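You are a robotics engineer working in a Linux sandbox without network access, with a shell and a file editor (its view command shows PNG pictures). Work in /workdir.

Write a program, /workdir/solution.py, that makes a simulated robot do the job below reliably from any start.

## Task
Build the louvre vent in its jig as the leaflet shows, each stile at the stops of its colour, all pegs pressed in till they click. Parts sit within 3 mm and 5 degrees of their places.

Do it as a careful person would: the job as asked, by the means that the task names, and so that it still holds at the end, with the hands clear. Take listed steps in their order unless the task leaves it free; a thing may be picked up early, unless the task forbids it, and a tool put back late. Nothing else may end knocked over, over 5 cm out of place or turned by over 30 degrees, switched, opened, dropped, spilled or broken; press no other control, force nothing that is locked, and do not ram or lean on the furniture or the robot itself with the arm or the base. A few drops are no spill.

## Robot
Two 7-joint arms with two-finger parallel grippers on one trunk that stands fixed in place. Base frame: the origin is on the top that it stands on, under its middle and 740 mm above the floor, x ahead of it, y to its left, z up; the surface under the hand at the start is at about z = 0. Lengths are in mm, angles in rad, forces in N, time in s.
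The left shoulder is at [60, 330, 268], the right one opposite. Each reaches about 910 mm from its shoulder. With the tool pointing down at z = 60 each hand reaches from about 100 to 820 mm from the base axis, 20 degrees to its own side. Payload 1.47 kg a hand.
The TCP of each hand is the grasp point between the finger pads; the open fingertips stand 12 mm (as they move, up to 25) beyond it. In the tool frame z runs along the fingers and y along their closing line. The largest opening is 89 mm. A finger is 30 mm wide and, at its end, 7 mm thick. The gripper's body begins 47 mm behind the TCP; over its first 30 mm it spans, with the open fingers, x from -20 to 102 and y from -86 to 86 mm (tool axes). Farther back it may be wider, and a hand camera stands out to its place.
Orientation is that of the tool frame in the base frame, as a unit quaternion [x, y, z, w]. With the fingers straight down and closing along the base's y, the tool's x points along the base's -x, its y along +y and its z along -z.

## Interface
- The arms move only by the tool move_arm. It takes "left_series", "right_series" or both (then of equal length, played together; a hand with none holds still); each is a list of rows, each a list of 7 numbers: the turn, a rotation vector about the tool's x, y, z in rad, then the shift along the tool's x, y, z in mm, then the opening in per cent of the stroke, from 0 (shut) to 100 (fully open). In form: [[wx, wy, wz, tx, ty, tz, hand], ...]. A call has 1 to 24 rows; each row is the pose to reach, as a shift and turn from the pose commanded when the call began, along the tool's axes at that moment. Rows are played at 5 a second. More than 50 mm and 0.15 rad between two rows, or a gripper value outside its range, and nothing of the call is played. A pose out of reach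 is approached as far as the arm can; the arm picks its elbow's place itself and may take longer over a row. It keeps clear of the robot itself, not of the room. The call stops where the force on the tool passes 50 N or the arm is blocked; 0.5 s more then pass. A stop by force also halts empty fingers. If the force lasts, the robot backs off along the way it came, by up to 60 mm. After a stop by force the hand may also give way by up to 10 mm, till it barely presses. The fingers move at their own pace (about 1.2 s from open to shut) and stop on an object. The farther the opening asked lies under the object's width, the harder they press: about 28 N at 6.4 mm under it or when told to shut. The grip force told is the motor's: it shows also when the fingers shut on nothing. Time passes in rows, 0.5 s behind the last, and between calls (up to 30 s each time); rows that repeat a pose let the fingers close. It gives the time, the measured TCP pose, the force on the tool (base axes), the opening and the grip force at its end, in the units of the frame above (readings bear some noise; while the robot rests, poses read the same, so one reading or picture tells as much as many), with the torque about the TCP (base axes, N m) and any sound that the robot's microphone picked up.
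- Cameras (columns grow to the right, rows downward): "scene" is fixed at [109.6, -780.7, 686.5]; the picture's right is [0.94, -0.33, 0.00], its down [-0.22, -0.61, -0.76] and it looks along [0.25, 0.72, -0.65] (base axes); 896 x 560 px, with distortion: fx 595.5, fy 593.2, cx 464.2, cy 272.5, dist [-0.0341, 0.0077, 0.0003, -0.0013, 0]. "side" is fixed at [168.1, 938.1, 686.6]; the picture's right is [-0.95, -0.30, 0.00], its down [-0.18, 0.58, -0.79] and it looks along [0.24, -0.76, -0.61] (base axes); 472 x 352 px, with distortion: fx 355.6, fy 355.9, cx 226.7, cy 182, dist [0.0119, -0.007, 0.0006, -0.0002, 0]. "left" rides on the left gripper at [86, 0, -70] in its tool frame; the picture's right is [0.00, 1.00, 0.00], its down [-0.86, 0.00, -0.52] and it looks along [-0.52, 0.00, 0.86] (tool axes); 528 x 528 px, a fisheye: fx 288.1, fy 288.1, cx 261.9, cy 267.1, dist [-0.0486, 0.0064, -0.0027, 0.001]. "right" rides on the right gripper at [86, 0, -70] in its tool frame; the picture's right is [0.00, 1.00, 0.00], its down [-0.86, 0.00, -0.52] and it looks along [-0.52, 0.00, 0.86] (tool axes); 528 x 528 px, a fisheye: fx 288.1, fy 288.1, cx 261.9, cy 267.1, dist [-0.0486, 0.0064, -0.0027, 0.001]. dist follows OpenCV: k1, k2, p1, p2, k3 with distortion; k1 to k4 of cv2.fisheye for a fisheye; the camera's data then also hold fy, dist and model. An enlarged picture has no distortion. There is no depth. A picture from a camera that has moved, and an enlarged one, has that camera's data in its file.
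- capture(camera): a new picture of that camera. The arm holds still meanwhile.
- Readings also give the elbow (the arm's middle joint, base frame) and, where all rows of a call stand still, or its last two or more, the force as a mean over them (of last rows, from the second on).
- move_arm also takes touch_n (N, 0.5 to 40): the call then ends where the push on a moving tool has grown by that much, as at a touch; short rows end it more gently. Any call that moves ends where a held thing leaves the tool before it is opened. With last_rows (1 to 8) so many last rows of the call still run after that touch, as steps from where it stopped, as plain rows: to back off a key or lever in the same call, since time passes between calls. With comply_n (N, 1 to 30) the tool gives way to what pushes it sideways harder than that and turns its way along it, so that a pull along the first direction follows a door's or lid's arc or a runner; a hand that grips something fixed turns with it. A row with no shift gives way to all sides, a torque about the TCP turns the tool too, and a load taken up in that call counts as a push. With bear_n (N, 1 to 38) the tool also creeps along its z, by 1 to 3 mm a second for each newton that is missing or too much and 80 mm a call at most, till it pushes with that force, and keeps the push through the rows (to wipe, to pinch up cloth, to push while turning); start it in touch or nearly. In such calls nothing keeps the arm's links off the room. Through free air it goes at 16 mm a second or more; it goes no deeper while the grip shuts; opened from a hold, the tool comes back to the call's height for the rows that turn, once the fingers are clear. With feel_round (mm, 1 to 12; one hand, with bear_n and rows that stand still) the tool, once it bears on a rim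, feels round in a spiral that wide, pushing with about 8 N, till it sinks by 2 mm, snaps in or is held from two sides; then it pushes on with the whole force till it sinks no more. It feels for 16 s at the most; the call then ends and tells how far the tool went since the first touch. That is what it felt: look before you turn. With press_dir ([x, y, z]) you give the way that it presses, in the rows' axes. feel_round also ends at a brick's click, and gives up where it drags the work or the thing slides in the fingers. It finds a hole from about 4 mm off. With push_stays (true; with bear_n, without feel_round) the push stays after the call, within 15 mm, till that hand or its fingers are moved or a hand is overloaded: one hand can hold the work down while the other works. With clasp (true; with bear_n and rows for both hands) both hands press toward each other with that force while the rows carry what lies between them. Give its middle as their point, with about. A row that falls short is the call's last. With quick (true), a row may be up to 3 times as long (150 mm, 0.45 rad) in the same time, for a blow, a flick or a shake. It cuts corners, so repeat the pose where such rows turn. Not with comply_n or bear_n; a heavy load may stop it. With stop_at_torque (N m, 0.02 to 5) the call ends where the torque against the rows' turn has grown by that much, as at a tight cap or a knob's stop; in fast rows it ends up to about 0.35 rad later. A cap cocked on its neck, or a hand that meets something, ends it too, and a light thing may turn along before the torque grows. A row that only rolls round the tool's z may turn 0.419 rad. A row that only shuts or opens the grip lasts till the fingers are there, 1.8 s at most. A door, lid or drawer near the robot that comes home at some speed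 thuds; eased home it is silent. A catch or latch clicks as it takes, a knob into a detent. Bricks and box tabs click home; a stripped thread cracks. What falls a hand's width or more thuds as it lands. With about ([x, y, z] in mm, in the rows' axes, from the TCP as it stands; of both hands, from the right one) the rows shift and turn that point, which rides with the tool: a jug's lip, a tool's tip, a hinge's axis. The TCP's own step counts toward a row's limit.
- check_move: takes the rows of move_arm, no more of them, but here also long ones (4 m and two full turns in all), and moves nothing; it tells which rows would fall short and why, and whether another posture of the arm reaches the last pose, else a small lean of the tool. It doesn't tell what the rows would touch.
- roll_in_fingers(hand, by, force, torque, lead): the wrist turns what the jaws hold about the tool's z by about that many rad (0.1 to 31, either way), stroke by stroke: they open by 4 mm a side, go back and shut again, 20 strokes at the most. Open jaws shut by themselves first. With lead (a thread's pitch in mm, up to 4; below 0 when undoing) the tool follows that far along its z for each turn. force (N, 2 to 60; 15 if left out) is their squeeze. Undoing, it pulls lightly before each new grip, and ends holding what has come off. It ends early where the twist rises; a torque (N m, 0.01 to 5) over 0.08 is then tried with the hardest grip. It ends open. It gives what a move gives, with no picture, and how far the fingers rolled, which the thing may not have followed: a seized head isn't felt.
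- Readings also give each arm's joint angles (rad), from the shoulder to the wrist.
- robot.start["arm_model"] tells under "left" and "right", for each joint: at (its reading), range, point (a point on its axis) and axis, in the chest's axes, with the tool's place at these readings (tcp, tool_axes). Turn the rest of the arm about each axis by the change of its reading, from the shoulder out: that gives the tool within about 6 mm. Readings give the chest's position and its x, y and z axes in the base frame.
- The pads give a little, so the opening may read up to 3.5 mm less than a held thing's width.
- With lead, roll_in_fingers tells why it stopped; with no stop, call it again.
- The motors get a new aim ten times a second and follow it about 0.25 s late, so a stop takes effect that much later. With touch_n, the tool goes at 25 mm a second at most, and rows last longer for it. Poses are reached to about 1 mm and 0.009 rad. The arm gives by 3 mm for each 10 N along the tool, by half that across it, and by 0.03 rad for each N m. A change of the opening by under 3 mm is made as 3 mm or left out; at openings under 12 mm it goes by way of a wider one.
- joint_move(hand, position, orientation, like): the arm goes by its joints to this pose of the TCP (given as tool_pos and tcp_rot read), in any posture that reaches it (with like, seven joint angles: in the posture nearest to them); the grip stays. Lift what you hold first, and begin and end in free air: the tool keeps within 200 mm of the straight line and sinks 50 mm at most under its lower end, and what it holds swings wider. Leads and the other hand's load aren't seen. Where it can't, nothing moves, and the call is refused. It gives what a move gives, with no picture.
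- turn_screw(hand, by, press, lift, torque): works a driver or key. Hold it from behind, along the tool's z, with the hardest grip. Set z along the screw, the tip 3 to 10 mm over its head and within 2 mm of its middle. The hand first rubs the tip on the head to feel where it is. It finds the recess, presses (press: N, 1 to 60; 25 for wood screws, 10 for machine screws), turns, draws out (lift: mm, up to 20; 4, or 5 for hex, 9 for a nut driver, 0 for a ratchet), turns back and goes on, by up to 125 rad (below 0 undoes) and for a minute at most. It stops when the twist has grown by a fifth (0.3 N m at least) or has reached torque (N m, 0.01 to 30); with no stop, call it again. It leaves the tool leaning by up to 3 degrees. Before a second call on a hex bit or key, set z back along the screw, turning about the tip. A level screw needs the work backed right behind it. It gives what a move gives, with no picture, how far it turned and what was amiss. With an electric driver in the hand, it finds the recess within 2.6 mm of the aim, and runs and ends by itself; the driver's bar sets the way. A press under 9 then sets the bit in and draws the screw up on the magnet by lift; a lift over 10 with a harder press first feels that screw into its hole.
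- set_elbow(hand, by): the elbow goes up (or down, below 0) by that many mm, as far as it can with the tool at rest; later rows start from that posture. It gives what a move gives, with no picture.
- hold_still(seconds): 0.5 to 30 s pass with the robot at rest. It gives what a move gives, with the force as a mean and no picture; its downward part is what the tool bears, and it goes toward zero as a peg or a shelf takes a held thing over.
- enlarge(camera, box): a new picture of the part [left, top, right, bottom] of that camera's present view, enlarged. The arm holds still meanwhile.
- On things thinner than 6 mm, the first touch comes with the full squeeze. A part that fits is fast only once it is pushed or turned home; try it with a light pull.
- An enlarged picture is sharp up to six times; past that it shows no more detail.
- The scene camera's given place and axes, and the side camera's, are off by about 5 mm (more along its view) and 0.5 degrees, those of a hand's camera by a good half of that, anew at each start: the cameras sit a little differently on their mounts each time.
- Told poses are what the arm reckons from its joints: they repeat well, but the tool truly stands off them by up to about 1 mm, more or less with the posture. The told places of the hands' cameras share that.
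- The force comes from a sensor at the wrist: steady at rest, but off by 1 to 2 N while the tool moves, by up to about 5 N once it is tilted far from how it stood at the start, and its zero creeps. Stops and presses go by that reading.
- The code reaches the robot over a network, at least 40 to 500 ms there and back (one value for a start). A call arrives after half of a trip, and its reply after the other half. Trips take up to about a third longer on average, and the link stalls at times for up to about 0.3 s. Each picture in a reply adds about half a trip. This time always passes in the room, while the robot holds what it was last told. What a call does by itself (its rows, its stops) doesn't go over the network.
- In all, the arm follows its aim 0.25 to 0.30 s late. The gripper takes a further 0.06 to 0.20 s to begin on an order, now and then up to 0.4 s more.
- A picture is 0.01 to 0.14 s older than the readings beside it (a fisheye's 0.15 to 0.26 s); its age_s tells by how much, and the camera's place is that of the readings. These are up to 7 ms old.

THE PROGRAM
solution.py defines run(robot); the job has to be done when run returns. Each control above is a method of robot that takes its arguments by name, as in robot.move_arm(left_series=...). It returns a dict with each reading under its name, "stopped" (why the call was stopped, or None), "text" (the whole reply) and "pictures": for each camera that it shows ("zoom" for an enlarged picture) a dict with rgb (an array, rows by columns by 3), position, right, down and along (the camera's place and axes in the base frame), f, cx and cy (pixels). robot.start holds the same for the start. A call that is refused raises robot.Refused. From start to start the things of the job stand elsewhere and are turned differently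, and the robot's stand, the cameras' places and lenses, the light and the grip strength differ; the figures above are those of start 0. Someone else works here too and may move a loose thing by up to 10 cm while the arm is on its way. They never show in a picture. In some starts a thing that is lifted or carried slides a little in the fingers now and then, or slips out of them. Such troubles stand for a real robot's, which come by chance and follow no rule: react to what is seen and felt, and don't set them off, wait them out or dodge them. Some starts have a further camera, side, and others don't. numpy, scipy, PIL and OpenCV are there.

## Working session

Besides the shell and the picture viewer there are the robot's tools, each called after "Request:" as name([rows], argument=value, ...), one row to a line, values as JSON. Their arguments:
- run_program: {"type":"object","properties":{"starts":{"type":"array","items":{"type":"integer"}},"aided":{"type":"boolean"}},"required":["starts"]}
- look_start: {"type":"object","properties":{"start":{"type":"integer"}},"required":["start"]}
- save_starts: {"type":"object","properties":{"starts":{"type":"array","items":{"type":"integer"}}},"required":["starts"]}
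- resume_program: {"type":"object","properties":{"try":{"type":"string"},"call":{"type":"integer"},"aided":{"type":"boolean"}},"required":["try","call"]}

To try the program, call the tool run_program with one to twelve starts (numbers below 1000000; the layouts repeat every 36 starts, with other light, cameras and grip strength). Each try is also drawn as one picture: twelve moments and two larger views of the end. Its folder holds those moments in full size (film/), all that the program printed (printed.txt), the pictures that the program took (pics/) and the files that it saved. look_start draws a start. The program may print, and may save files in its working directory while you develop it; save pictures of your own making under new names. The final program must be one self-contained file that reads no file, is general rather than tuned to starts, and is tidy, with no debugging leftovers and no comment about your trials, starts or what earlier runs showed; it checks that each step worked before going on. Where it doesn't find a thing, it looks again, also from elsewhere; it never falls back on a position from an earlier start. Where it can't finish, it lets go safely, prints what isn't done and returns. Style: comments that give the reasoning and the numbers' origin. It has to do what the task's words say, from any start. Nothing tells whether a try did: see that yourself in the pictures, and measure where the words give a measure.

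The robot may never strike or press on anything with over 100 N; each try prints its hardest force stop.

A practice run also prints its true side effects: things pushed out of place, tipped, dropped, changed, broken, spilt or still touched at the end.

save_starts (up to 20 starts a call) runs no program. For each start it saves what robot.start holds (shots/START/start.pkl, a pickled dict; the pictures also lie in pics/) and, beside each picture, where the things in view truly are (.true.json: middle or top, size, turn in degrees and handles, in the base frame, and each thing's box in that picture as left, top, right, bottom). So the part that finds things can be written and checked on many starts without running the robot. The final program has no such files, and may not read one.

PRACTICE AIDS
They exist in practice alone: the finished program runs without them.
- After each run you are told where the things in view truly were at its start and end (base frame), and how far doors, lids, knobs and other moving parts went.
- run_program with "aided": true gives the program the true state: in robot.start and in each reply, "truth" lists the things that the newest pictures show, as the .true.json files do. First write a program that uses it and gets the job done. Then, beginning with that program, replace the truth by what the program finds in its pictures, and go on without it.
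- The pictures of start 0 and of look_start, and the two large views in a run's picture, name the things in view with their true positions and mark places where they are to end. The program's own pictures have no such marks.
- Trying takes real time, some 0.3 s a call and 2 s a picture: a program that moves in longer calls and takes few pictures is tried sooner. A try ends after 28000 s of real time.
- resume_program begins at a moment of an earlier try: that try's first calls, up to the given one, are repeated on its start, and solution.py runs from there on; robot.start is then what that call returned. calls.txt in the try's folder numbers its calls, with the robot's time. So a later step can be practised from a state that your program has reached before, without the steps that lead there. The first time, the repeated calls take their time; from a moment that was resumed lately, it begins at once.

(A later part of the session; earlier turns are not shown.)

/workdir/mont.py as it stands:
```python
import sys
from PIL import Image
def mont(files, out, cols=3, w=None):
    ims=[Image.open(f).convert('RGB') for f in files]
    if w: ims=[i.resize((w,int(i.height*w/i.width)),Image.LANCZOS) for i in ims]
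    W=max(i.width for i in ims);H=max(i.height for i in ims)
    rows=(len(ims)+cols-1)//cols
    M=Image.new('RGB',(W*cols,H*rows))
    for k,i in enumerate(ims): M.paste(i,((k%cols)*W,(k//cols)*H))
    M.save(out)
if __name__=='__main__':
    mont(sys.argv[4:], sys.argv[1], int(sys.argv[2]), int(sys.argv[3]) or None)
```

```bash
        return [one for thing in self.things if thing not in but and thing.shape is not POST
                for one in thing.solids(-0.25)]

    # ----- Getting about

    def room(self, tool, gap, but=None, load=()):
        """How far the hand, and the boxes that it carries, stay from all other things."""
        boxes, room = [*hand_boxes(gap), *load], 60.0
        for thing in self.things:
            if thing is not but and np.linalg.norm(thing.place[:3, 3] - tool[:3, 3]) < thing.shape.radius + 330:
                centre = apply(inv(tool), thing.place[:3, 3])[None]
                near = [one for one in (load if thing.shape is POST else boxes)
                        if distances(centre, [one])[0] < thing.shape.radius + room]
                if near:
                    room = min(room, distances(apply(inv(tool) @ thing.place, thing.shape.skin), near).min())
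        return room

    def route(self, arm, goal, gap):
        """Up, across and down: the lowest way that keeps 25 mm from everything, else the freest."""
        load = arm.load.shape.solids(inv(arm.grip)) if arm.load else ()
        start, routes = arm.aimed, []
        for height, round_about in itertools.product((110, 140, 170, 230, 340), (False, True)):
            way = [shift(z=max(0, height - end[2, 3])) @ end for end in (start, goal)]
            if round_about:
                # Half way there, 380 mm from the shoulder: clear of the arm's foot and the leaflet.
                steps = arm.between(way, 20, 0.1)
                hub = steps[len(steps) // 2]
                out = hub[:2, 3] - arm.shoulder[:2]
                way.insert(1, shift(*(380 * unit(out) - out)) @ hub)
            steps = arm.between(way, 35, 0.3)[:-1]
            room = min([self.room(tool, gap, arm.load, load) for tool in steps], default=60)
            cramped = min([np.hypot(*arm.posture(tool)[3][:2]) for tool in steps], default=200) < 170
            routes.append((min(room, 25) - 10 * cramped, -len(routes), way))
            if routes[-1][0] == 25:
                break
        return [tool for tool in max(routes)[2] if apart(tool, start) > 1 and apart(tool, goal) > 1] + [goal]

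    def travel(self, arm, goal, opening=None):
        self.use(arm)
        way = self.route(arm, goal, max(arm.gap, opening or 0))
        if not arm.move(*way, goal, opening=opening):       # the last pose twice, to come to rest
            raise Trouble(f"the {arm.side} hand was stopped on its way: {arm.stopped}")
        arm.raise_elbow()
        if apart(arm.tool, goal) > 2.5 or angle_apart(arm.tool, goal) > 0.03:
            arm.move(goal, goal)
            if apart(arm.tool, goal) > 2.5 or angle_apart(arm.tool, goal) > 0.03:
                raise Trouble(f"the {arm.side} hand fell short of its aim")

    def park(self, arm):
        """Out to the arm's own side, 330 mm up: higher than the leaflets, clear of the other arm."""
        side = 1 if arm.side == "left" else -1
        place = flat(arm.told_shoulder[0] + 260, arm.told_shoulder[1] + 190 * side, 330, 0.6 * side + np.pi)
        goal = inv(arm.origin) @ place @ DOWN
        if apart(arm.tool, goal) > 20:
            arm.move(*self.route(arm, goal, arm.gap))
            arm.raise_elbow()

    def use(self, arm):
        """One arm works at a time. It is calibrated before its first job."""
        if arm is not self.active:
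            for other in self.arms:
                if other is not arm:
                    self.park(other)
            self.active = arm
        if self.things and not arm.calibrated:
            arm.calibrated = True
            self.calibrate(arm)

    def view_pose(self, arm, point, distance, yaw, slant):
        """The camera looks at the point from that far, slant rad off the plumb line."""
        tool = turn(EZ, yaw) @ turn(EY, np.arctan2(-arm.camera[0, 2], arm.camera[2, 2]) - slant) @ DOWN
        return pose(point - distance * (tool @ arm.camera)[:3, 2] - (tool @ arm.camera)[:3, 3]) @ tool

    def look_over(self, point, height, shun=None):
        """Bring a camera over a point, or as near to that as a hand gets, and return its arm.

        With shun, a bearing, the camera comes from another side than that.
        """
        options = []
        for arm, yaw, back in itertools.product(self.arms, np.arange(12) * np.pi / 6, (0, 70, 140, 210)):
            spot = point[:2] + back * unit(arm.shoulder[:2] + (380, 0) - point[:2])
            # The hand hides what lies far toward the fingers, so the point is kept 12 degrees
            # from the camera's plumb line.
            tool = flat(*spot, height + CAMERA_AT[2], yaw) @ shift(CAMERA_AT[0] - 0.2 * height) @ DOWN
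            cost = (arm.strain(tool) + back / 25 + 2.5 * (arm is not self.active) + angle_apart(arm.tool, tool) / 4
                    + 4 * (shun is not None and abs(wrap(yaw - shun)) < 1.2))
            options.append((cost, len(options), arm, tool))
        for cost, _, arm, tool in sorted(options):
            if cost < np.inf and self.room(tool, FULL_GAP) > 25:
                self.use(arm)
                if arm.reaches([tool]):
                    self.travel(arm, tool, FULL_GAP)
                    return arm
        raise Trouble("no hand can look at that place")

    # ----- The jig, and each camera's calibration on it

    def jig_views(self):
        """The pictures from the start, then new ones from high up, near and far from each shoulder."""
        for arm in self.arms:
            yield arm.first_view
        for arm, (x, y) in itertools.product(self.arms, ((340, -200), (340, 100), (480, -100))):
            side = 1 if arm.side == "left" else -1
            self.travel(arm, flat(*(arm.shoulder[:2] + (x, y * side)), 380, np.pi) @ DOWN, FULL_GAP)
            yield arm.look()

    def find_jig(self):
        """From here on, all poses are in the jig's frame."""
        for view in self.jig_views():
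            plan = Plan(view, view.eye + 100 * view.frame[:3, 2], 420, PLATE, 2.0)
            for guess in plan.search(JIG, np.eye(4), 2, 0.04):
                guess = max(guess, guess @ HALF_TURN, key=lambda place: plan.looks_like(JIG, place, np.mean))
                place, share = fit([view], JIG, guess, [0.005, 0.005, 0.04, 5, 5, 4], 5)
                if share > 0.55 and plan.looks_like(JIG, place, np.mean) > 0.3:
                    origin = flat(*place[:2, 3], 0, yaw_of(place))
                    for arm in self.arms:
                        arm.origin = origin
                    feet = [(0, 0)] + [arm.told_shoulder[:2] for arm in self.arms]
                    self.things = [Thing(JIG, np.eye(4), True)]
                    self.things += [Thing(POST, inv(origin) @ shift(*foot), True) for foot in feet]
                    return
        raise Trouble("the jig was not found")

    def find_leaflet(self):
        """It is the one tall thing near the work. Until it is found, the hands stay above it."""
        for spot in ((60, 0), (100, -150), (100, 150)):
            view = self.look_over(np.array(spot, float), 420).look()
            for guess in Plan(view, (150, spot[1]), 400, 0, 3.0).search(LEAFLET, np.eye(4), 3, 0.03):
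                place, share = fit([view], LEAFLET, guess, [0.002, 0.03, 0.04, 20, 20, 1], 18)
                if share > 0.78:
                    self.things.append(Thing(LEAFLET, place, True))
                    return
        raise Trouble("the leaflet was not found")

    def calibrate(self, arm):
        """The camera's true place on the hand, and the jig's in this arm's reckoning.

        The jig is measured from several sides and slants. Only the right camera place makes all
        these measurements agree.
        """
        outward = np.arctan2(*-arm.shoulder[1::-1]) + np.pi
        cameras, jigs = [], []
        for twist, slant in ((1.7, 0.15), (1.7, 0.85), (0, 0.55), (0, 0.1), (-1.7, 0.15), (-1.7, 0.85)):
            tools = [self.view_pose(arm, PLATE * EZ + np.r_[out * unit(-arm.shoulder[:2]), 0], 270, outward + twist, slant)
                     for out in (0, 50, -50, 100)]
            tool = min(tools, key=arm.strain)
            if self.room(tool, FULL_GAP) < 25 or not arm.reaches([tool]):
                continue
            self.travel(arm, tool, FULL_GAP)
            view, others = arm.look(), self.solids(*self.all(JIG))
            place, _ = fit([view], JIG, np.eye(4), [0.02] * 3 + [8] * 3, 10, others)
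            place, share = fit([view], JIG, place, [0.02] * 3 + [8] * 3, 2, others)
            if share > 0.45:
                cameras.append(view.told)
                jigs.append(inv(view.frame) @ place)
        if len(jigs) < 3:
            raise Trouble(f"the {arm.side} camera could not be calibrated")

        def misses(twelve):
            mount, origin = from_six(twelve[:6]), arm.origin @ from_six(twelve[6:])
            errors = [to_six(inv(origin) @ camera @ mount @ jig) / ([0.002] * 3 + [0.4] * 3)
                      for camera, jig in zip(cameras, jigs)]
            return np.concatenate([*errors, twelve[:6] / ([0.006] * 3 + [4] * 3)])

        best = optimize.least_squares(misses, np.zeros(12), x_scale=([0.01] * 3 + [1] * 3) * 2, loss="soft_l1")
        arm.mount, arm.origin = from_six(best.x[:6]), arm.origin @ from_six(best.x[6:])
        note("calib", arm.side, len(jigs), best.x[:3] * 1000, best.x[3:6], best.x[6:9] * 1000, best.x[9:], np.abs(best.fun).max())

    # ----- The loose parts

    def measure(self, view, thing, reach=4.0):
        """Fit a resting thing anew. Returns its pose and the share of its edges that were found."""
        others = self.solids(thing)
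        spin = min(0.1, reach / thing.shape.radius)
        spread = in_axes_of(thing.place, (0.01, 0.01, spin), (reach, reach, 1.5))
        return fit([view], thing.shape, thing.place, spread, reach, others)

    def overlaps(self, shape, place):
        points = apply(place, shape.skin)
        return [thing for thing in self.things if (distances(points, thing.solids()) < -1.5).mean() > 0.03]

    def search(self, view, shape, centre, radius):
        """Add to the known things what the view shows of this shape."""
        small = shape.radius < 60
        for rest in RESTS[shape]:
            plan = Plan(view, centre, radius, rest.top, 1.25 if small else 2.0)
            finds = []
            for guess in plan.search(shape, rest.pose, KIT[shape] + 3, 0.13 if small else 0.04):
                thing = Thing(shape, guess)
                thing.place, share = self.measure(view, thing, 2.0 if small else 5.0)
                looks = plan.looks_like(shape, thing.place)
                in_sight = view.sees(apply(thing.place, shape.skin)).mean()
                note("cand", shape.name, thing.middle, share, looks, in_sight)
                if share > rest.share and looks > 0.25 and in_sight > 0.85:
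                    finds.append((share + looks / 4, len(finds), thing))
            for _, _, thing in sorted(finds, reverse=True):
                if len(self.all(shape)) < KIT[shape] and not self.overlaps(shape, thing.place):
                    self.things.append(thing)
                    show(view, [thing], "found")

    def search_block(self):
        """Which pegs stand in the block's holes."""
        for block in self.all(BLOCK):
            arm = self.look_over(block.middle, 210)
            view = arm.look(np.vstack([apply(shift(z=z) @ block.place, BLOCK.body(1e4)) for z in (0, 38)]))
            block.place = self.measure(view, block)[0]
            finds = []
            for shape, x, y in itertools.product((CORNER_PEG, BUTTON_PEG), BLOCK_HOLES, (-18, 18)):
                guess = block.place @ shift(x, y, BLOCK_FLOOR)
                place, share = fit([view], shape, guess, [0.03, 0.03, 0, 0.7, 0.7, 0.7], 1.5, block.solids(-0.25))
                note("hole", shape.name, x, y, share)
                finds.append((share, len(finds), Thing(shape, place)))
            for share, _, peg in sorted(finds, reverse=True):
                if share > 0.5 and len(self.all(peg.shape)) < KIT[peg.shape] and self.overlaps(peg.shape, peg.place) in ([], [block]):
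                    self.things.append(peg)
                    show(view, [peg], "found")

    def missing(self, shapes):
        return [shape for shape in shapes if len(self.all(shape)) < KIT[shape]]

    def survey(self, shapes, spots, height):
        """Look over one spot after another, until nothing of these shapes is missing."""
        for spot in spots:
            if not self.missing(shapes):
                break
            view = self.look_over(np.array(spot, float), height).look()
            for shape in self.missing(shapes):
                self.search(view, shape, spot, 1.1 * height)

E
python3 - <<'E'
s=open('/workdir/src/d_find.py').read()
s=s.replace("def looks_like(self, shape, place):","def looks_like(self, shape, place, over=min):").replace("return min(marks) if","return over(marks) if")
open('/workdir/src/d_find.py','w').write(s)
E
cat > src/g_steps.py <<'E'

# ---------------------------------------------------------------------------------------------
# Grips: the tool's pose in a thing's frame. The fingers always close along the thing's y.
# ---------------------------------------------------------------------------------------------

Grip = namedtuple("Grip", "tool width opening cost")


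def fingers_at(point, yaw, lean, width):
    """The tool that closes square to yaw, leans toward yaw, and has its fingertips' lowest edge
    level with the point. Both ways round: with the camera behind and in front."""
    ends = shift(*point) @ turn(EZ, yaw) @ shift(z=15 * abs(np.sin(lean))) @ turn(EY, lean)
    return [ends @ flip @ DOWN @ shift(z=-fingertip(width)) for flip in (np.eye(4), HALF_TURN)]


def bar_grips(thing):
    """From above and across a long part: by its middle, or off it and leaning where room is short."""
    width, level, play, furthest = {RED_STILE: (32, 18, 14, 60), BLUE_STILE: (32, 18, 14, 60), RAIL: (30, 27, 14, 45),
                                    BEAD: (32, 1.8, 14, 75), SLAT: (8, 2, 10, 40)}[thing.shape]
    grips = []
    for along, lean, spare in itertools.product(np.linspace(-furthest, furthest, 5), (0, -0.25, 0.25), (play, 6)):
        cost = abs(along) / 30 + abs(lean) * 8 + (spare < play)
        grips += [Grip(tool, width, width + spare, cost) for tool in fingers_at((along, 0, level), 0, lean, width)]
    return grips


def standing_grips(peg):
    """From above, by the top of a peg that stands in a hole."""
    level = peg.shape.length - 11
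    return [Grip(tool, peg.shape.width, peg.shape.width + 10, abs(lean) * 8)
            for yaw, lean in itertools.product(np.arange(6) * np.pi / 6, (0, -0.25, 0.25))
            for tool in fingers_at((0, 0, level), yaw, lean, peg.shape.width)]


def turns_of(shape, seat):
    """All the poses in which a part fills its seat."""
    count = 12 if isinstance(shape, Peg) else 2 if shape.symmetric else 1
    return [seat @ turn(EZ, 2 * np.pi * k / count) for k in range(count)]


class Job(Bench):

    # ----- Taking

    def awkward(self, arm, tool, gap, thing):
        strain = arm.strain(tool)
        room = self.room(tool, gap, thing) if strain < np.inf else 0
        return strain + max(0, 5 - room) if room > 0.5 else np.inf

    def seat_for(self, arm, thing, grip, width, seats):
        """Of the seats, the one that this arm serves best with this grip; None if there is none."""
        costs = [self.awkward(arm, seat @ grip, width + 6, thing) for seat in seats]
        for k in np.argsort(costs)[:3]:
            if costs[k] < np.inf and arm.reaches([shift(z=60) @ seats[k] @ grip, seats[k] @ grip]):
                return seats[k]
        return None

    def plan(self, thing, grips, seats):
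        """An arm and a grip that can both take the thing and bring it to one of the seats."""
        options = []
        for arm, grip in itertools.product(self.arms, grips):
            cost = (grip.cost + 3 * (arm is not self.active) + arm.strain(thing.place @ grip.tool)
                    + min(arm.strain(seat @ grip.tool) for seat in seats))
            options.append((cost, len(options), arm, grip))
        # Room is slow to reckon, so it is added only for options that could still be the best.
        checked = []
        for bound, k, arm, grip in sorted(options) + [(np.inf, -1, None, None)]:
            while checked and min(checked)[0] <= bound:
                checked.sort()
                _, _, best_arm, best = checked.pop(0)
                self.use(best_arm)
                tool = thing.place @ best.tool
                if (best_arm.reaches([tool @ shift(z=-70), tool])
                        and self.seat_for(best_arm, thing, best.tool, best.width, seats) is not None):
                    return best_arm, best
            if bound == np.inf:
                return None
            cost = (grip.cost + 3 * (arm is not self.active) + self.awkward(arm, thing.place @ grip.tool, grip.opening, thing))
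            if cost < np.inf:
                cost += min(self.awkward(arm, seat @ grip.tool, grip.width + 6, thing) for seat in seats)
            if cost < np.inf:
                checked.append((cost, k, arm, grip))

    def look_at(self, arm, thing):
        if isinstance(thing.shape, Peg):
            return arm.look(apply(thing.place, thing.shape.body(1e4) * 1.3))
        return arm.look()

    def take(self, thing, arm, grip):
        """Look at the thing from 70 mm before it, feel the way down, shut the fingers and lift."""
        self.travel(arm, thing.place @ grip.tool @ shift(z=-70), grip.opening)
        view = self.look_at(arm, thing)
        place, share = self.measure(view, thing)
        note("take", thing.shape.name, arm.side, share, to_six(inv(thing.place) @ place), to_six(grip.tool), grip[1:])
        show(view, [Thing(thing.shape, place)], "take")
        if share < 0.5:
            self.things.remove(thing)
            raise Trouble(f"the {thing.shape.name} is not where it was seen")
        thing.place = place
        tool = place @ grip.tool
        arm.move(tool @ shift(z=-45))
        if not arm.move(tool, touch_n=6) and apart(arm.tool, tool) > 2.5:
            arm.move(tool @ shift(z=-70))
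            raise Trouble(f"the fingers met something on their way to the {thing.shape.name}")
        arm.set_gap(0)
        if not grip.width - 4.5 < arm.gap < grip.width + 2:
            arm.set_gap(grip.opening)
            arm.move(tool @ shift(z=-70))
            raise Trouble(f"the fingers did not close on the {thing.shape.name}")
        arm.load, arm.grip, arm.width = thing, inv(place) @ arm.tool, arm.gap
        arm.move(shift(z=35) @ arm.aimed, stride=12)

    # ----- Putting

    def vent(self):
        """The jig and all that is built into it so far, as one shape."""
        vent = Shape("vent")
        for thing in self.things:
            if thing.fixed and thing.shape not in (POST, LEAFLET):
                vent.add(apply(thing.place, thing.shape.points), thing.shape.tangents @ thing.place[:3, :3].T)
                vent.boxes += thing.solids()
        return vent

    def sight(self, view, others):
        """Where the vent appears in this view. The arm's own errors change with its posture."""
        seen, share = fit([view], self.vent(), np.eye(4), [0.003, 0.003, 0.004, 1.2, 1.2, 1.2], 2.5, others)
        note("sight", share, to_six(seen))
        return seen

    def hold_over(self, arm, hover):
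        """Hold the load at hover, and see how it sits in the fingers and where the vent is."""
        thing = arm.load
        self.travel(arm, hover @ arm.grip)
        thing.place = arm.tool @ inv(arm.grip)
        view = self.look_at(arm, thing)
        turns, shifts = (np.sqrt(arm.grip[:3, :3] ** 2 @ np.square(spread)) for spread in ((0.01, 0.06, 0.01), (3, 0.7, 2)))
        place, share = fit([view], thing.shape, thing.place, np.r_[turns, shifts], 3.0)
        note("held", share, to_six(inv(thing.place) @ place))
        if share < 0.4:
            raise Trouble(f"the {thing.shape.name} is not in the fingers as it was")
        thing.place, arm.grip = place, inv(place) @ arm.tool
        seen = self.sight(view, thing.solids(0.5))
        show(view, [thing, Thing(self.vent(), seen)], "held")
        return seen

    def let_go(self, arm, width):
        thing = arm.load
        thing.place = arm.tool @ inv(arm.grip)
        arm.load = None
        arm.set_gap(width + 6)
        arm.move(arm.aimed @ shift(z=-25), stride=12)

    def inspect(self, arm, thing, seat):
        """Measure a part that was let go, against the vent. Returns how far it is off its seat."""
        self.travel(arm, arm.aimed @ shift(z=-35), FULL_GAP)
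        view = self.look_at(arm, thing)
        seen = self.sight(view, thing.solids(0.5))
        place, share = fit([view], thing.shape, seen @ seat, [0.02] * 3 + [2] * 3, 3.0, [(seen @ m, h - 0.25) for m, h in self.vent().boxes])
        show(view, [Thing(thing.shape, place), Thing(self.vent(), seen)], "inspect")
        thing.place = inv(seen) @ place
        off = np.linalg.norm(apply(thing.place, thing.shape.body(1e4)) - apply(seat, thing.shape.body(1e4)), axis=1).max()
        note("inspect", thing.shape.name, share, to_six(inv(seat) @ thing.place), off)
        return off if share > 0.4 else np.inf

    def fetch(self, shape, seat, grips_of):
        thing = min(self.all(shape, False), key=lambda thing: apart(thing.place, seat))
        choice = self.plan(thing, grips_of(thing), turns_of(shape, seat))
        if choice is None:
            raise Trouble(f"no hand can bring the {shape.name} to its place")
        arm, grip = choice
        self.take(thing, arm, grip)
        turned = self.seat_for(arm, thing, arm.grip, grip.width, turns_of(shape, seat))
        return arm, grip, turned

    def lay_in(self, shape, seat, way):
        """way: the part's poses as it goes in, in the seat's frame; the first is where to look."""
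        arm, grip, turned = self.fetch(shape, seat, bar_grips)
        thing = arm.load
        way = [seat @ step @ inv(seat) @ turned for step in way]
        seen = self.hold_over(arm, way[0])
        arm.move(seen @ way[1] @ arm.grip)
        arm.move(*[seen @ step @ arm.grip for step in way[2:]], stride=4, touch_n=12)
        note("in", to_six(inv(seen @ turned) @ arm.tool @ inv(arm.grip)), arm.force)
        self.let_go(arm, grip.width)
        if self.inspect(arm, thing, turned) > 2.0:
            raise Trouble(f"the {shape.name} is not in its seat")
        thing.fixed = True

    def put_stile(self, shape, side):
        self.lay_in(shape, flat(STILE_X * side, 0, PLATE, -np.pi / 2), [shift(z=22), shift(z=14), shift(z=-2.5)])

    def put_slat(self, k):
        ends = [apply(stile.place, (k * GROOVE_PITCH + GROOVE_MOUTH, 0, 40)) for stile in self.all(RED_STILE) + self.all(BLUE_STILE)]
        mouth = pose((ends[0] + ends[1]) / 2) @ turn(EZ, np.arctan2(*(ends[1] - ends[0])[1::-1]))
        seat = mouth @ turn(EX, np.pi / 4) @ shift(z=22 - GROOVE_LENGTH)
        way = [shift(0, y, z) for y, z in ((1.5, 64), (1.5, 58), (1.5, 50), (-0.8, 49), (-0.6, 40), (0, 30), (0, -2.5))]
        self.lay_in(SLAT, seat, way)

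    def put_rail(self, side):
        tip = turn(EY, 0.04)
        out = 1.5 * side
        way = [shift(-1.5, out, 34) @ tip, shift(-1.5, out, 28) @ tip, shift(-1.5, out, 20.5) @ tip, shift(1.6, out, 20.5) @ tip,
               shift(1.0, out, 14), shift(0, out / 3, 5), shift(0, 0, -2.5)]
        self.lay_in(RAIL, shift(0, RAIL_Y * side, PLATE), way)

    def put_bead(self, stile):
        self.lay_in(BEAD, stile.place @ shift(z=40), [shift(z=10), shift(z=5), shift(z=-1.5)])

    def put_peg(self, shape, mouth, depth):
        seat = mouth @ shift(z=-depth)
        arm, grip, turned = self.fetch(shape, mouth @ shift(z=-14), standing_grips)
        thing = arm.load
        at_mouth = turned @ shift(z=14)
        seen = self.hold_over(arm, at_mouth @ shift(z=6))
        arm.move(seen @ at_mouth @ shift(z=3) @ arm.grip)
        for z in (-6, -14, -22, -30, -36, -40):
            ok = arm.move(seen @ at_mouth @ shift(z=z) @ arm.grip, stride=3, touch_n=8)
            note("in", to_six(inv(seen @ at_mouth) @ arm.tool @ inv(arm.grip)), arm.force, arm.said[:200])
            if not ok:
                break
        tool = arm.aimed
        for k in range(1, 12):
            ok = arm.move(shift(z=-2 * k) @ tool, stride=2)
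            note("press", to_six(inv(seen @ at_mouth) @ arm.tool @ inv(arm.grip)), arm.force, arm.said[:100], arm.said[-200:])
            if not ok or arm.force[2] > 42 or "click" in arm.said:
                break
        arm.move(arm.tool)
        self.let_go(arm, grip.width)
        self.inspect(arm, thing, at_mouth @ shift(z=-depth))
        thing.fixed = True

    def prepare(self):
        self.find_jig()
        self.find_leaflet()
        self.survey([RED_STILE, BLUE_STILE, RAIL], [(0, -300), (-100, -350), (100, -350)], 380)
        self.survey([SLAT, BLOCK, BEAD, BUTTON_PEG], [(-40, 330), (160, 330), (0, 500)], 360)
        self.search_block()

    def steps(self):
        yield "look round", self.prepare
        yield "red stile", lambda: self.put_stile(RED_STILE, -1)
        yield "blue stile", lambda: self.put_stile(BLUE_STILE, 1)
        for k in range(-2, 3):
            yield f"slat {k + 3}", functools.partial(self.put_slat, k)
        for side in (-1, 1):
            yield "rail", functools.partial(self.put_rail, side)
        for rail, x in itertools.product(self.all(RAIL), (-STILE_X, STILE_X)):
            yield "corner peg", functools.partial(self.put_peg, CORNER_PEG, rail.place @ shift(x, 0, 40), 40)
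        for stile in self.all(RED_STILE) + self.all(BLUE_STILE):
            yield "cover bead", functools.partial(self.put_bead, stile)
E
cat > dev/wrap.py <<'E'

# ======== development wrapper ========
import pickle, base64, time, traceback, zlib
np.set_printoptions(precision=2, suppress=True, linewidth=220)
DEV = dict(n=0, shown=0)
def fmt(a):
    if isinstance(a, (float, np.floating)): return f"{a:.2f}"
    if isinstance(a, np.ndarray) and a.shape == (6,): return f"<{np.degrees(a[:3]).round(1)} {a[3:].round(1)}>"
    return str(a).replace("\n", " / ")
def note(*args): print(f"[{DEV['n']}]", *map(fmt, args))
def show(view, things, tag):
    s = 2 if view.rgb.shape[0] < 600 else 1
    im = cv2.resize(view.rgb.astype(np.uint8), None, fx=s, fy=s, interpolation=cv2.INTER_CUBIC)
    for k, t in enumerate(things):
        _, px, _, _ = drawn_edges(view, t.shape, t.place, things[0].solids(0.5) if k else ())
        for u in px: cv2.circle(im, tuple(np.round(((u + 0.5) * s - 0.5) * 16).astype(int)), 14, (0, 255, 0) if k == 0 else (0, 200, 255), -1, cv2.LINE_AA, 4)
    DEV['shown'] += 1
    cv2.imwrite(f"o{DEV['n']:04d}_{tag}.jpg", im[..., ::-1])
class Logged:
    def __init__(self, robot):
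        self.r, self.start, self.Refused = robot, robot.start, robot.Refused
        self.log = open("log.txt", "w")
    def __getattr__(self, name):
        def call(**kw):
            DEV['n'] += 1
            t = time.time()
            try: r = getattr(self.r, name)(**kw)
            except self.Refused as e:
                print(DEV['n'], name, "REFUSED", e, file=self.log, flush=True); note("REFUSED", name, e); raise
            side = next((k[:-7] for k in kw if k.endswith("_series")), kw.get("hand"))
            out = [DEV['n'], name, side, {k: (len(v) if k.endswith("_series") else v) for k, v in kw.items()}, f"{time.time() - t:.1f}s"]
            if side and side + "_tool_pos" in r:
                out += [r['clock']] + [np.array(r[f"{side}_{k}"]) for k in ("tool_pos", "force", "finger_gap", "joint angles")] + [r['stopped']]
                extra = {k: v for k, v in r.items() if k not in self.start and k != 'truth'}
                if extra: out.append(extra)
            elif name == "check_move": out.append(r['text'][:200])
            if 'truth' in r: DEV['truth'] = r['truth']
            print(*out, file=self.log, flush=True)
            return r
        return call
SHAPES = {s.name: s for s in globals().copy().values() if isinstance(s, Shape)}
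def dump(job, k):
    st = dict(k=k, n=DEV['n'], active=job.active and job.active.side, things=[(t.shape.name, {a: b for a, b in vars(t).items() if a != 'shape'}) for t in job.things],
              arms=[{a: b for a, b in vars(arm).items() if a not in ('robot', 'first_view', 'load')} for arm in job.arms],
              first=[{a: b for a, b in job.arms[0].robot.start['pictures'][s].items() if a != 'rgb'} for s in ('right', 'left')],
              start={a: b for a, b in job.arms[0].robot.start.items() if a not in ('pictures', 'text', 'truth')})
    pickle.dump(st, open(f"state{k:02d}_{DEV['n']}.pkl", "wb"))
def run(robot):
    robot = Logged(robot); first = 0
    if STATE:
        st = pickle.loads(zlib.decompress(base64.b64decode(STATE)))
        robot.start = dict(st['start'], text='', pictures={s: dict(p, rgb=np.zeros((528, 528, 3), np.uint8) + 60) for s, p in zip(('right', 'left'), st['first'])})
    job = Job(robot)
    if STATE:
        first, DEV['n'] = st['k'], st['n']
        for arm, d in zip(job.arms, st['arms']):
            vars(arm).update(d)
            if arm.side == st['active']: job.active = arm
        for name, d in st['things']:
            t = Thing(SHAPES[name], None); vars(t).update(d); job.things.append(t)
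    t0 = time.time()
    try:
        for k, (name, step) in enumerate(job.steps()):
            if k < first: continue
            if k >= LAST: break
            dump(job, k); note("=====", k, name, f"{time.time() - t0:.0f}s")
            (job.attempt(name, step) if hasattr(job, 'attempt') else step())
        else:
            dump(job, k + 1); note("===== ALL DONE")
    except Exception:
        print(traceback.format_exc())
    if hasattr(job, 'finish') and LAST > 50: job.finish()
    note("end", f"{time.time() - t0:.0f}s", f"cpu {time.process_time():.0f}s")
E
cat > build.py <<'E'
import sys,glob,base64,zlib,re
# build.py [last=N] [state=path] | final
a=dict(x.split('=') if '=' in x else (x,1) for x in sys.argv[1:])
src=''.join(open(f).read() for f in sorted(glob.glob('/workdir/src/*.py')))
if 'final' in a:
    src=re.sub(r'^ *(note|show)\(.*\n','',src,flags=re.M)
else:
    st=base64.b64encode(zlib.compress(open(glob.glob(a['state'])[0],'rb').read())).decode() if 'state' in a else ''
    if st: print(glob.glob(a['state']))
    src+=f"\nSTATE={st!r}\nLAST={a.get('last',99)}\n"+open('/workdir/dev/wrap.py').read()
compile(src,'solution.py','exec')
open('/workdir/solution.py','w').write(src)
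E
python3 build.py last=3; python3 -c "import solution"
```

```text
(no output)
```

Request:
run_program(starts=[0])

```text
start 0: the program ran to its end; ended at 102 s after 68 calls; force stops 0; side effects: none; picture: runs/007_start0/film.png
truly, at the start (base frame, mm): red-marked stile middle [383.0, -179.0, 20.0], turned -3.0 degrees; lapped rail middle [411.0, -323.0, 20.0], turned 90.0 degrees; cover bead middle [335.0, 402.0, 6.0], turned -4.0 degrees; blue-marked stile middle [339.0, -241.0, 20.0], turned 4.0 degrees; lapped rail middle [366.0, -413.0, 20.0], turned 77.0 degrees; cover bead middle [335.0, 534.0, 6.0], turned -151.0 degrees; louvre slat middle [242.0, 328.0, 30.0], turned 93.0 degrees; louvre slat middle [251.0, 300.0, 30.0], turned 93.0 degrees; louvre slat middle [261.0, 271.0, 30.0], turned 93.0 degrees; louvre slat middle [270.0, 242.0, 30.0], turned 93.0 degrees; louvre slat middle [279.0, 214.0, 30.0], turned 93.0 degrees; corner peg middle [472.0, 331.0, 35.0], turned -90.0 degrees; button peg middle [597.0, 386.0, 6.0], turned -50.0 degrees; corner peg middle [472.0, 297.0, 35.0], turned -90.0 degrees; button peg middle [421.0, 280.0, 6.0], turned 124.0 degrees; corner peg middle [472.0, 263.0, 35.0], turned -90.0 degrees
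truly, at the end (base frame, mm): red-marked stile middle [290.0, -190.0, 20.0], turned -3.0 degrees; lapped rail middle [411.0, -323.0, 20.0], turned 90.0 degrees; cover bead middle [335.0, 402.0, 6.0], turned -4.0 degrees; blue-marked stile middle [339.0, -241.0, 20.0], turned 4.0 degrees; lapped rail middle [366.0, -413.0, 20.0], turned 77.0 degrees; cover bead middle [335.0, 534.0, 6.0], turned -151.0 degrees; louvre slat middle [242.0, 328.0, 30.0], turned 93.0 degrees; louvre slat middle [251.0, 300.0, 30.0], turned 93.0 degrees; louvre slat middle [261.0, 271.0, 30.0], turned 93.0 degrees; louvre slat middle [270.0, 242.0, 30.0], turned 93.0 degrees; louvre slat middle [279.0, 214.0, 30.0], turned 93.0 degrees; corner peg middle [472.0, 331.0, 35.0], turned -90.0 degrees; button peg middle [597.0, 386.0, 6.0], turned -50.0 degrees; corner peg middle [472.0, 297.0, 35.0], turned -90.0 degrees; button peg middle [421.0, 280.0, 6.0], turned 124.0 degrees; corner peg middle [472.0, 263.0, 35.0], turned -90.0 degrees
1  -24.21    7.38] 0.51 1.00 1.00
[54] cand button peg [-104.6   153.06    7.67] 0.51 1.00 1.00
[54] cand button peg [105.75 149.28   7.27] 0.58 0.13 1.00
[54] cand button peg [-80.55 262.19   6.74] 0.49 0.34 1.00
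[57] cand button peg [212.84 294.53   6.12] 0.69 1.00 1.00
[57] cand button peg [ 56.65 265.64   6.71] 0.67 0.96 1.00
[57] cand button peg [232.23 370.4    5.83] 0.70 0.95 1.00
[57] cand button peg [188.05 226.95   6.09] 0.70 0.51 1.00
[57] cand button peg [423.77  -7.02   6.55] 0.00 0.99 1.00
[57] cand button peg [ 89.57 150.73   7.21] 0.50 0.54 1.00
[57] cand button peg [ 46.37 541.08   7.93] 0.30 0.00 1.00
[60] hole corner peg -51.00 -18 0.14
[60] hole corner peg -51.00 18 0.71
[60] hole corner peg -17.00 -18 0.21
[60] hole corner peg -17.00 18 0.46
[60] hole corner peg 17.00 -18 0.33
[60] hole corner peg 17.00 18 0.32
[60] hole corner peg 51.00 -18 0.12
[60] hole corner peg 51.00 18 0.71
[60] hole button peg -51.00 -18 0.15
[60] hole button peg -51.00 18 0.30
[60] hole button peg -17.00 -18 0.12
[60] hole button peg -17.00 18 0.27
[60] hole button peg 17.00 -18 0.12
[60] hole button peg 17.00 18 0.29
[60] hole button peg 51.00 -18 0.10
[60] hole button peg 51.00 18 0.33
[60] ===== 1 red stile 91s
[65] take red stile left 0.84 <[-0.5 -0.2  0. ] [-0.4 -0.2 -0.1]> <[-180.    0.    0.] [ 0.  -0.  42.5]> (32, 46, np.float64(0.0))
Traceback (most recent call last):
  File "solution.py", line 1372, in run
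    (job.attempt(name, step) if hasattr(job, 'attempt') else step())
                                                             ~~~~^^
  File "solution.py", line 1293, in <lambda>
    yield "red stile", lambda: self.put_stile(RED_STILE, -1)
                               ~~~~~~~~~~~~~~^^^^^^^^^^^^^^^
  File "solution.py", line 1242, in put_stile
    self.lay_in(shape, flat(STILE_X * side, 0, PLATE, -np.pi / 2), [shift(z=22), shift(z=14), shift(z=-2.5)])
    ~~~~~~~~~~~^^^^^^^^^^^^^^^^^^^^^^^^^^^^^^^^^^^^^^^^^^^^^^^^^^^^^^^^^^^^^^^^^^^^^^^^^^^^^^^^^^^^^^^^^^^^^^
  File "solution.py", line 1229, in lay_in
    arm, grip, turned = self.fetch(shape, seat, bar_grips)
                        ~~~~~~~~~~^^^^^^^^^^^^^^^^^^^^^^^^
  File "solution.py", line 1223, in fetch
    self.take(thing, arm, grip)
    ~~~~~~~~~^^^^^^^^^^^^^^^^^^
  File "solution.py", line 1156, in take
    raise Trouble(f"the fingers met something on their way to the {thing.shape.name}")
<run_path>.Trouble: the fingers met something on their way to the red stile

[68] end 101s cpu 17s
```

```bash
cd /workdir; wc -l src/*; ls runs/007_start0 | head -60 | tr '\n' ' '; cut -c1-230 runs/007_start0/log.txt | tail -32; grep -v "cand\|hole" runs/007_start0/printed.txt | head; head -5 runs/007_start0/calls.txt
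```

```text
   84 src/a_head.py
  286 src/b0_shape.py
  141 src/c_vision.py
  126 src/d_find.py
  136 src/e_arm.py
  279 src/f_bench.py
  250 src/g_steps.py
 1302 total
calls.txt film film.png log.txt o0050_found.jpg o0054_found.jpg o0057_found.jpg o0060_found.jpg o0065_take.jpg pics printed.txt solution.py state00_0.pkl state01_60.pkl 37 check_move left {'left_series': 2} 0.3s every row is in reach
38 move_arm left {'left_series': 17} 2.5s 54.6 [445.4 -46.5 181.1] [ 0.3 -0.2 -0.1] 88.8 [ 0.34  0.37  0.34  1.74  0.28  1.18 -1.96] None {"left joints allow a turn about the tool's z of": [1.92, -5.236]}
39 capture None {'camera': 'left'} 1.2s
40 check_move left {'left_series': 1} 0.3s every row is in reach
41 move_arm left {'left_series': 9} 1.5s 57.7 [251.   -6.  149.2] [0.4 0.  0.1] 88.8 [ 0.62 -0.13  0.57  2.41 -0.29  0.94 -1.13] None {"left joints allow a turn about the tool's z of": [1.92, -5.061]}
42 capture None {'camera': 'left'} 0.9s
43 check_move left {'left_series': 1} 0.3s every row is in reach
44 move_arm left {'left_series': 8} 1.3s 60.7 [427.   16.8 349.8] [ 0.2  0.  -0.3] 88.8 [ 0.46  0.02  0.26  1.67 -0.01  1.46 -1.91] None {"left joints allow a turn about the tool's z of": [1.047, -4.887]}
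45 capture None {'camera': 'left'} 1.2s
46 move_arm left {'left_series': 24} 5.4s 70.1 [331.6 464.2 332. ] [ 0.   0.1 -0.1] 88.8 [-0.31 -0.61 -0.11  2.28 -0.06  1.46 -0.15] None {"left joints allow a turn about the tool's z of": [4.363, -4.712]}
47 move_arm left {'left_series': 3} 1.0s 71.4 [320.1 520.2 330.6] [ 0.1 -0.2 -0.3] 88.8 [-0.43 -0.54 -0.15  2.24 -0.08  1.44  0.05] None {"left joints allow a turn about the tool's z of": [4.363, -4.538]}
48 check_move right {'right_series': 1} 0.1s every row is in reach
49 move_arm right {'right_series': 8} 1.4s 73.8 [ 354.  -279.7  309.5] [-0.1 -0.2  0. ] 88.8 [-0.19 -0.65  0.26  2.36  0.16  1.42  0.52] None {"right joints allow a turn about the tool's z of": [3.84, -5.236]}
50 capture None {'camera': 'right'} 1.0s
51 move_arm right {'right_series': 7} 2.9s 79.8 [ 320.1 -520.6  330.5] [-0.4  0.1  0.2] 88.8 [-0.38 -0.55 -0.19  2.24 -0.1   1.44  0.07] None {"right joints allow a turn about the tool's z of": [4.538, -4.363]}
52 check_move left {'left_series': 1} 0.4s every row is in reach
53 move_arm left {'left_series': 6} 1.1s 81.8 [312.9 338.5 291.2] [ 0.2  0.1 -0.2] 88.8 [-0.26 -0.81  0.16  2.51  0.12  1.44  0.36] None {"left joints allow a turn about the tool's z of": [5.236, -4.189]}
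54 capture None {'camera': 'left'} 0.8s
55 check_move left {'left_series': 1} 2.1s every row is in reach
56 move_arm left {'left_series': 6} 1.6s 87.9 [513.5 338.8 290.6] [ 0.  -0.3 -0.2] 88.8 [-0.3  -0.09  0.27  1.95  0.02  1.28  0.49] None {"left joints allow a turn about the tool's z of": [3.491, -2.618]}
57 capture None {'camera': 'left'} 0.8s
58 check_move left {'left_series': 1} 0.8s every row is in reach
59 move_arm left {'left_series': 6} 1.2s 91.3 [451.1 258.1 140.7] [0.  0.1 0.3] 88.8 [-0.19 -0.12  0.37  2.43  0.06  0.83  0.66] None {"left joints allow a turn about the tool's z of": [3.665, -2.443]}
60 enlarge None {'camera': 'left', 'box': [113, 34, 408, 329]} 1.0s
61 check_move left {'left_series': 2} 0.3s every row is in reach
62 check_move left {'left_series': 3} 0.2s every row is in reach
63 move_arm left {'left_series': 13} 2.4s 95.7 [ 382.8 -178.4  111.9] [ 0.  -0.1 -0.5] 45.5 [ 0.52  0.67  0.63  1.57 -0.44  1.07  1.22] None {"left joints allow a turn about the tool's z of": [4.538, -2.094]}
64 set_elbow left {'hand': 'left', 'by': 250} 0.9s 97.1 [ 382.6 -178.3  112.3] [ 0.5 -0.2  0. ] 45.5 [ 0.91  0.58  0.12  1.59 -0.08  1.    1.01] None {'left hand out of reach, approached as far as the arm can': 'row 1'}
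65 capture None {'camera': 'left'} 1.3s
66 move_arm left {'left_series': 1} 1.1s 98.4 [ 383.5 -177.4   87.6] [ 0.4 -0.6  0. ] 45.5 [ 0.91  0.6   0.12  1.62 -0.09  0.93  1.01] None {"left joints allow a turn about the tool's z of": [4.538, -2.618]}
67 move_arm left {'left_series': 2, 'touch_n': 6} 2.8s 100.6 [ 382.9 -176.9   62.6] [0.2 0.1 1.4] 45.5 [ 0.91  0.64  0.12  1.64 -0.1   0.87  1.02] stopped in row 2 (left hand): the force on the tool changed by as much as was asked
68 move_arm left {'left_series': 2} 1.2s 101.7 [ 383.  -177.4  112.5] [ 0.3 -0.1 -0.6] 45.5 [ 0.9   0.56  0.13  1.61 -0.09  0.98  1.  ] None {"left joints allow a turn about the tool's z of": [4.538, -2.618]}
[0] ===== 0 look round 0s
[20] calib right 6 [-3.96 -1.74 -3.81] [-1.87 -0.11 -5.09] [ 1.16 -1.06  1.37] [-1.54 -2.88  0.13] 3.84
[42] calib left 6 [-0.34  2.56 -6.  ] [1.15 3.04 8.8 ] [2.87 1.96 3.16] [-0.31 -1.27  0.62] 2.67
[60] ===== 1 red stile 91s
[65] take red stile left 0.84 <[-0.5 -0.2  0. ] [-0.4 -0.2 -0.1]> <[-180.    0.    0.] [ 0.  -0.  42.5]> (32, 46, np.float64(0.0))
Traceback (most recent call last):
  File "solution.py", line 1372, in run
    (job.attempt(name, step) if hasattr(job, 'attempt') else step())
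                                                             ~~~~^^
  File "solution.py", line 1293, in <lambda>
1 6.8 s move_arm
2 9.0 s move_arm
3 9.2 s check_move
4 11.4 s move_arm
5 11.6 s capture
```

```bash
cd /workdir; grep "cand" runs/007_start0/printed.txt | cut -c1-80; python3 mont.py pics/m1.png 3 600 $(ls runs/007_start0/o*.jpg)
```

```text
[50] cand red stile [  18.66 -193.46   20.1 ] 0.84 1.00 1.00
[50] cand red stile [ -24.61 -255.76   19.9 ] 0.72 0.00 1.00
[50] cand red stile [  16.68 -221.36   19.63] 0.29 0.70 1.00
[50] cand red stile [  20.   -168.38   20.7 ] 0.33 0.00 1.00
[50] cand blue stile [ -25.   -255.94   20.68] 0.78 1.00 1.00
[50] cand blue stile [  19.21 -193.24   19.43] 0.80 0.00 1.00
[50] cand blue stile [ -21.86 -232.14   18.93] 0.26 0.34 1.00
[50] cand blue stile [  16.04 -220.64   20.4 ] 0.29 0.00 1.00
[50] cand rail [  46.26 -337.46   20.13] 0.93 1.00 1.00
[50] cand rail [   1.25 -427.75   19.78] 0.86 1.00 1.00
[50] cand rail [  40.96 -191.5    18.96] 0.60 0.00 1.00
[50] cand rail [ -36.99 -267.73   20.78] 0.44 0.00 1.00
[50] cand rail [  -0.06 -225.78   20.51] 0.44 0.60 1.00
[54] cand slat [-95.38 226.3   29.23] 0.77 0.98 1.00
[54] cand slat [-85.97 198.8   30.03] 0.69 0.99 1.00
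[54] cand slat [-121.93  313.03   30.2 ] 0.91 0.93 1.00
[54] cand slat [-112.91  284.82   30.16] 0.79 0.90 1.00
[54] cand slat [-103.77  255.46   29.65] 0.82 0.78 1.00
[54] cand slat [-207.95  285.92   30.31] 0.60 0.00 1.00
[54] cand slat [-88.26 214.32  30.53] 0.39 0.00 1.00
[54] cand slat [-35.06 341.26  29.86] 0.56 0.00 1.00
[54] cand peg block [124.88 264.5    8.5 ] 0.69 0.91 1.00
[54] cand peg block [86.64 89.72 10.46] 0.35 0.97 1.00
[54] cand peg block [-83.89  98.31  12.27] 0.35 0.90 0.98
[54] cand peg block [-98.01 223.19  11.25] 0.32 0.33 1.00
[54] cand cover bead [-29.22 518.12   5.15] 0.89 1.00 1.00
[54] cand cover bead [-29.63 386.74   6.01] 0.90 1.00 1.00
[54] cand cover bead [-111.46  187.55    5.9 ] 0.72 0.02 1.00
[54] cand cover bead [-98.65 219.59   4.24] 0.40 0.06 1.00
[54] cand cover bead [-53.82 624.69   4.85] 0.58 0.00 0.99
[54] cand button peg [211.4  294.36   6.75] 0.67 1.00 1.00
[54] cand button peg [188.17 230.26   5.14] 0.52 0.87 1.00
[54] cand button peg [ 56.09 265.26   6.76] 0.70 0.42 1.00
[54] cand button peg [-411.81  -24.21    7.38] 0.51 1.00 1.00
[54] cand button peg [-104.6   153.06    7.67] 0.51 1.00 1.00
[54] cand button peg [105.75 149.28   7.27] 0.58 0.13 1.00
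[54] cand button peg [-80.55 262.19   6.74] 0.49 0.34 1.00
[57] cand button peg [212.84 294.53   6.12] 0.69 1.00 1.00
[57] cand button peg [ 56.65 265.64   6.71] 0.67 0.96 1.00
[57] cand button peg [232.23 370.4    5.83] 0.70 0.95 1.00
[57] cand button peg [188.05 226.95   6.09] 0.70 0.51 1.00
[57] cand button peg [423.77  -7.02   6.55] 0.00 0.99 1.00
[57] cand button peg [ 89.57 150.73   7.21] 0.50 0.54 1.00
[57] cand button peg [ 46.37 541.08   7.93] 0.30 0.00 1.00
```

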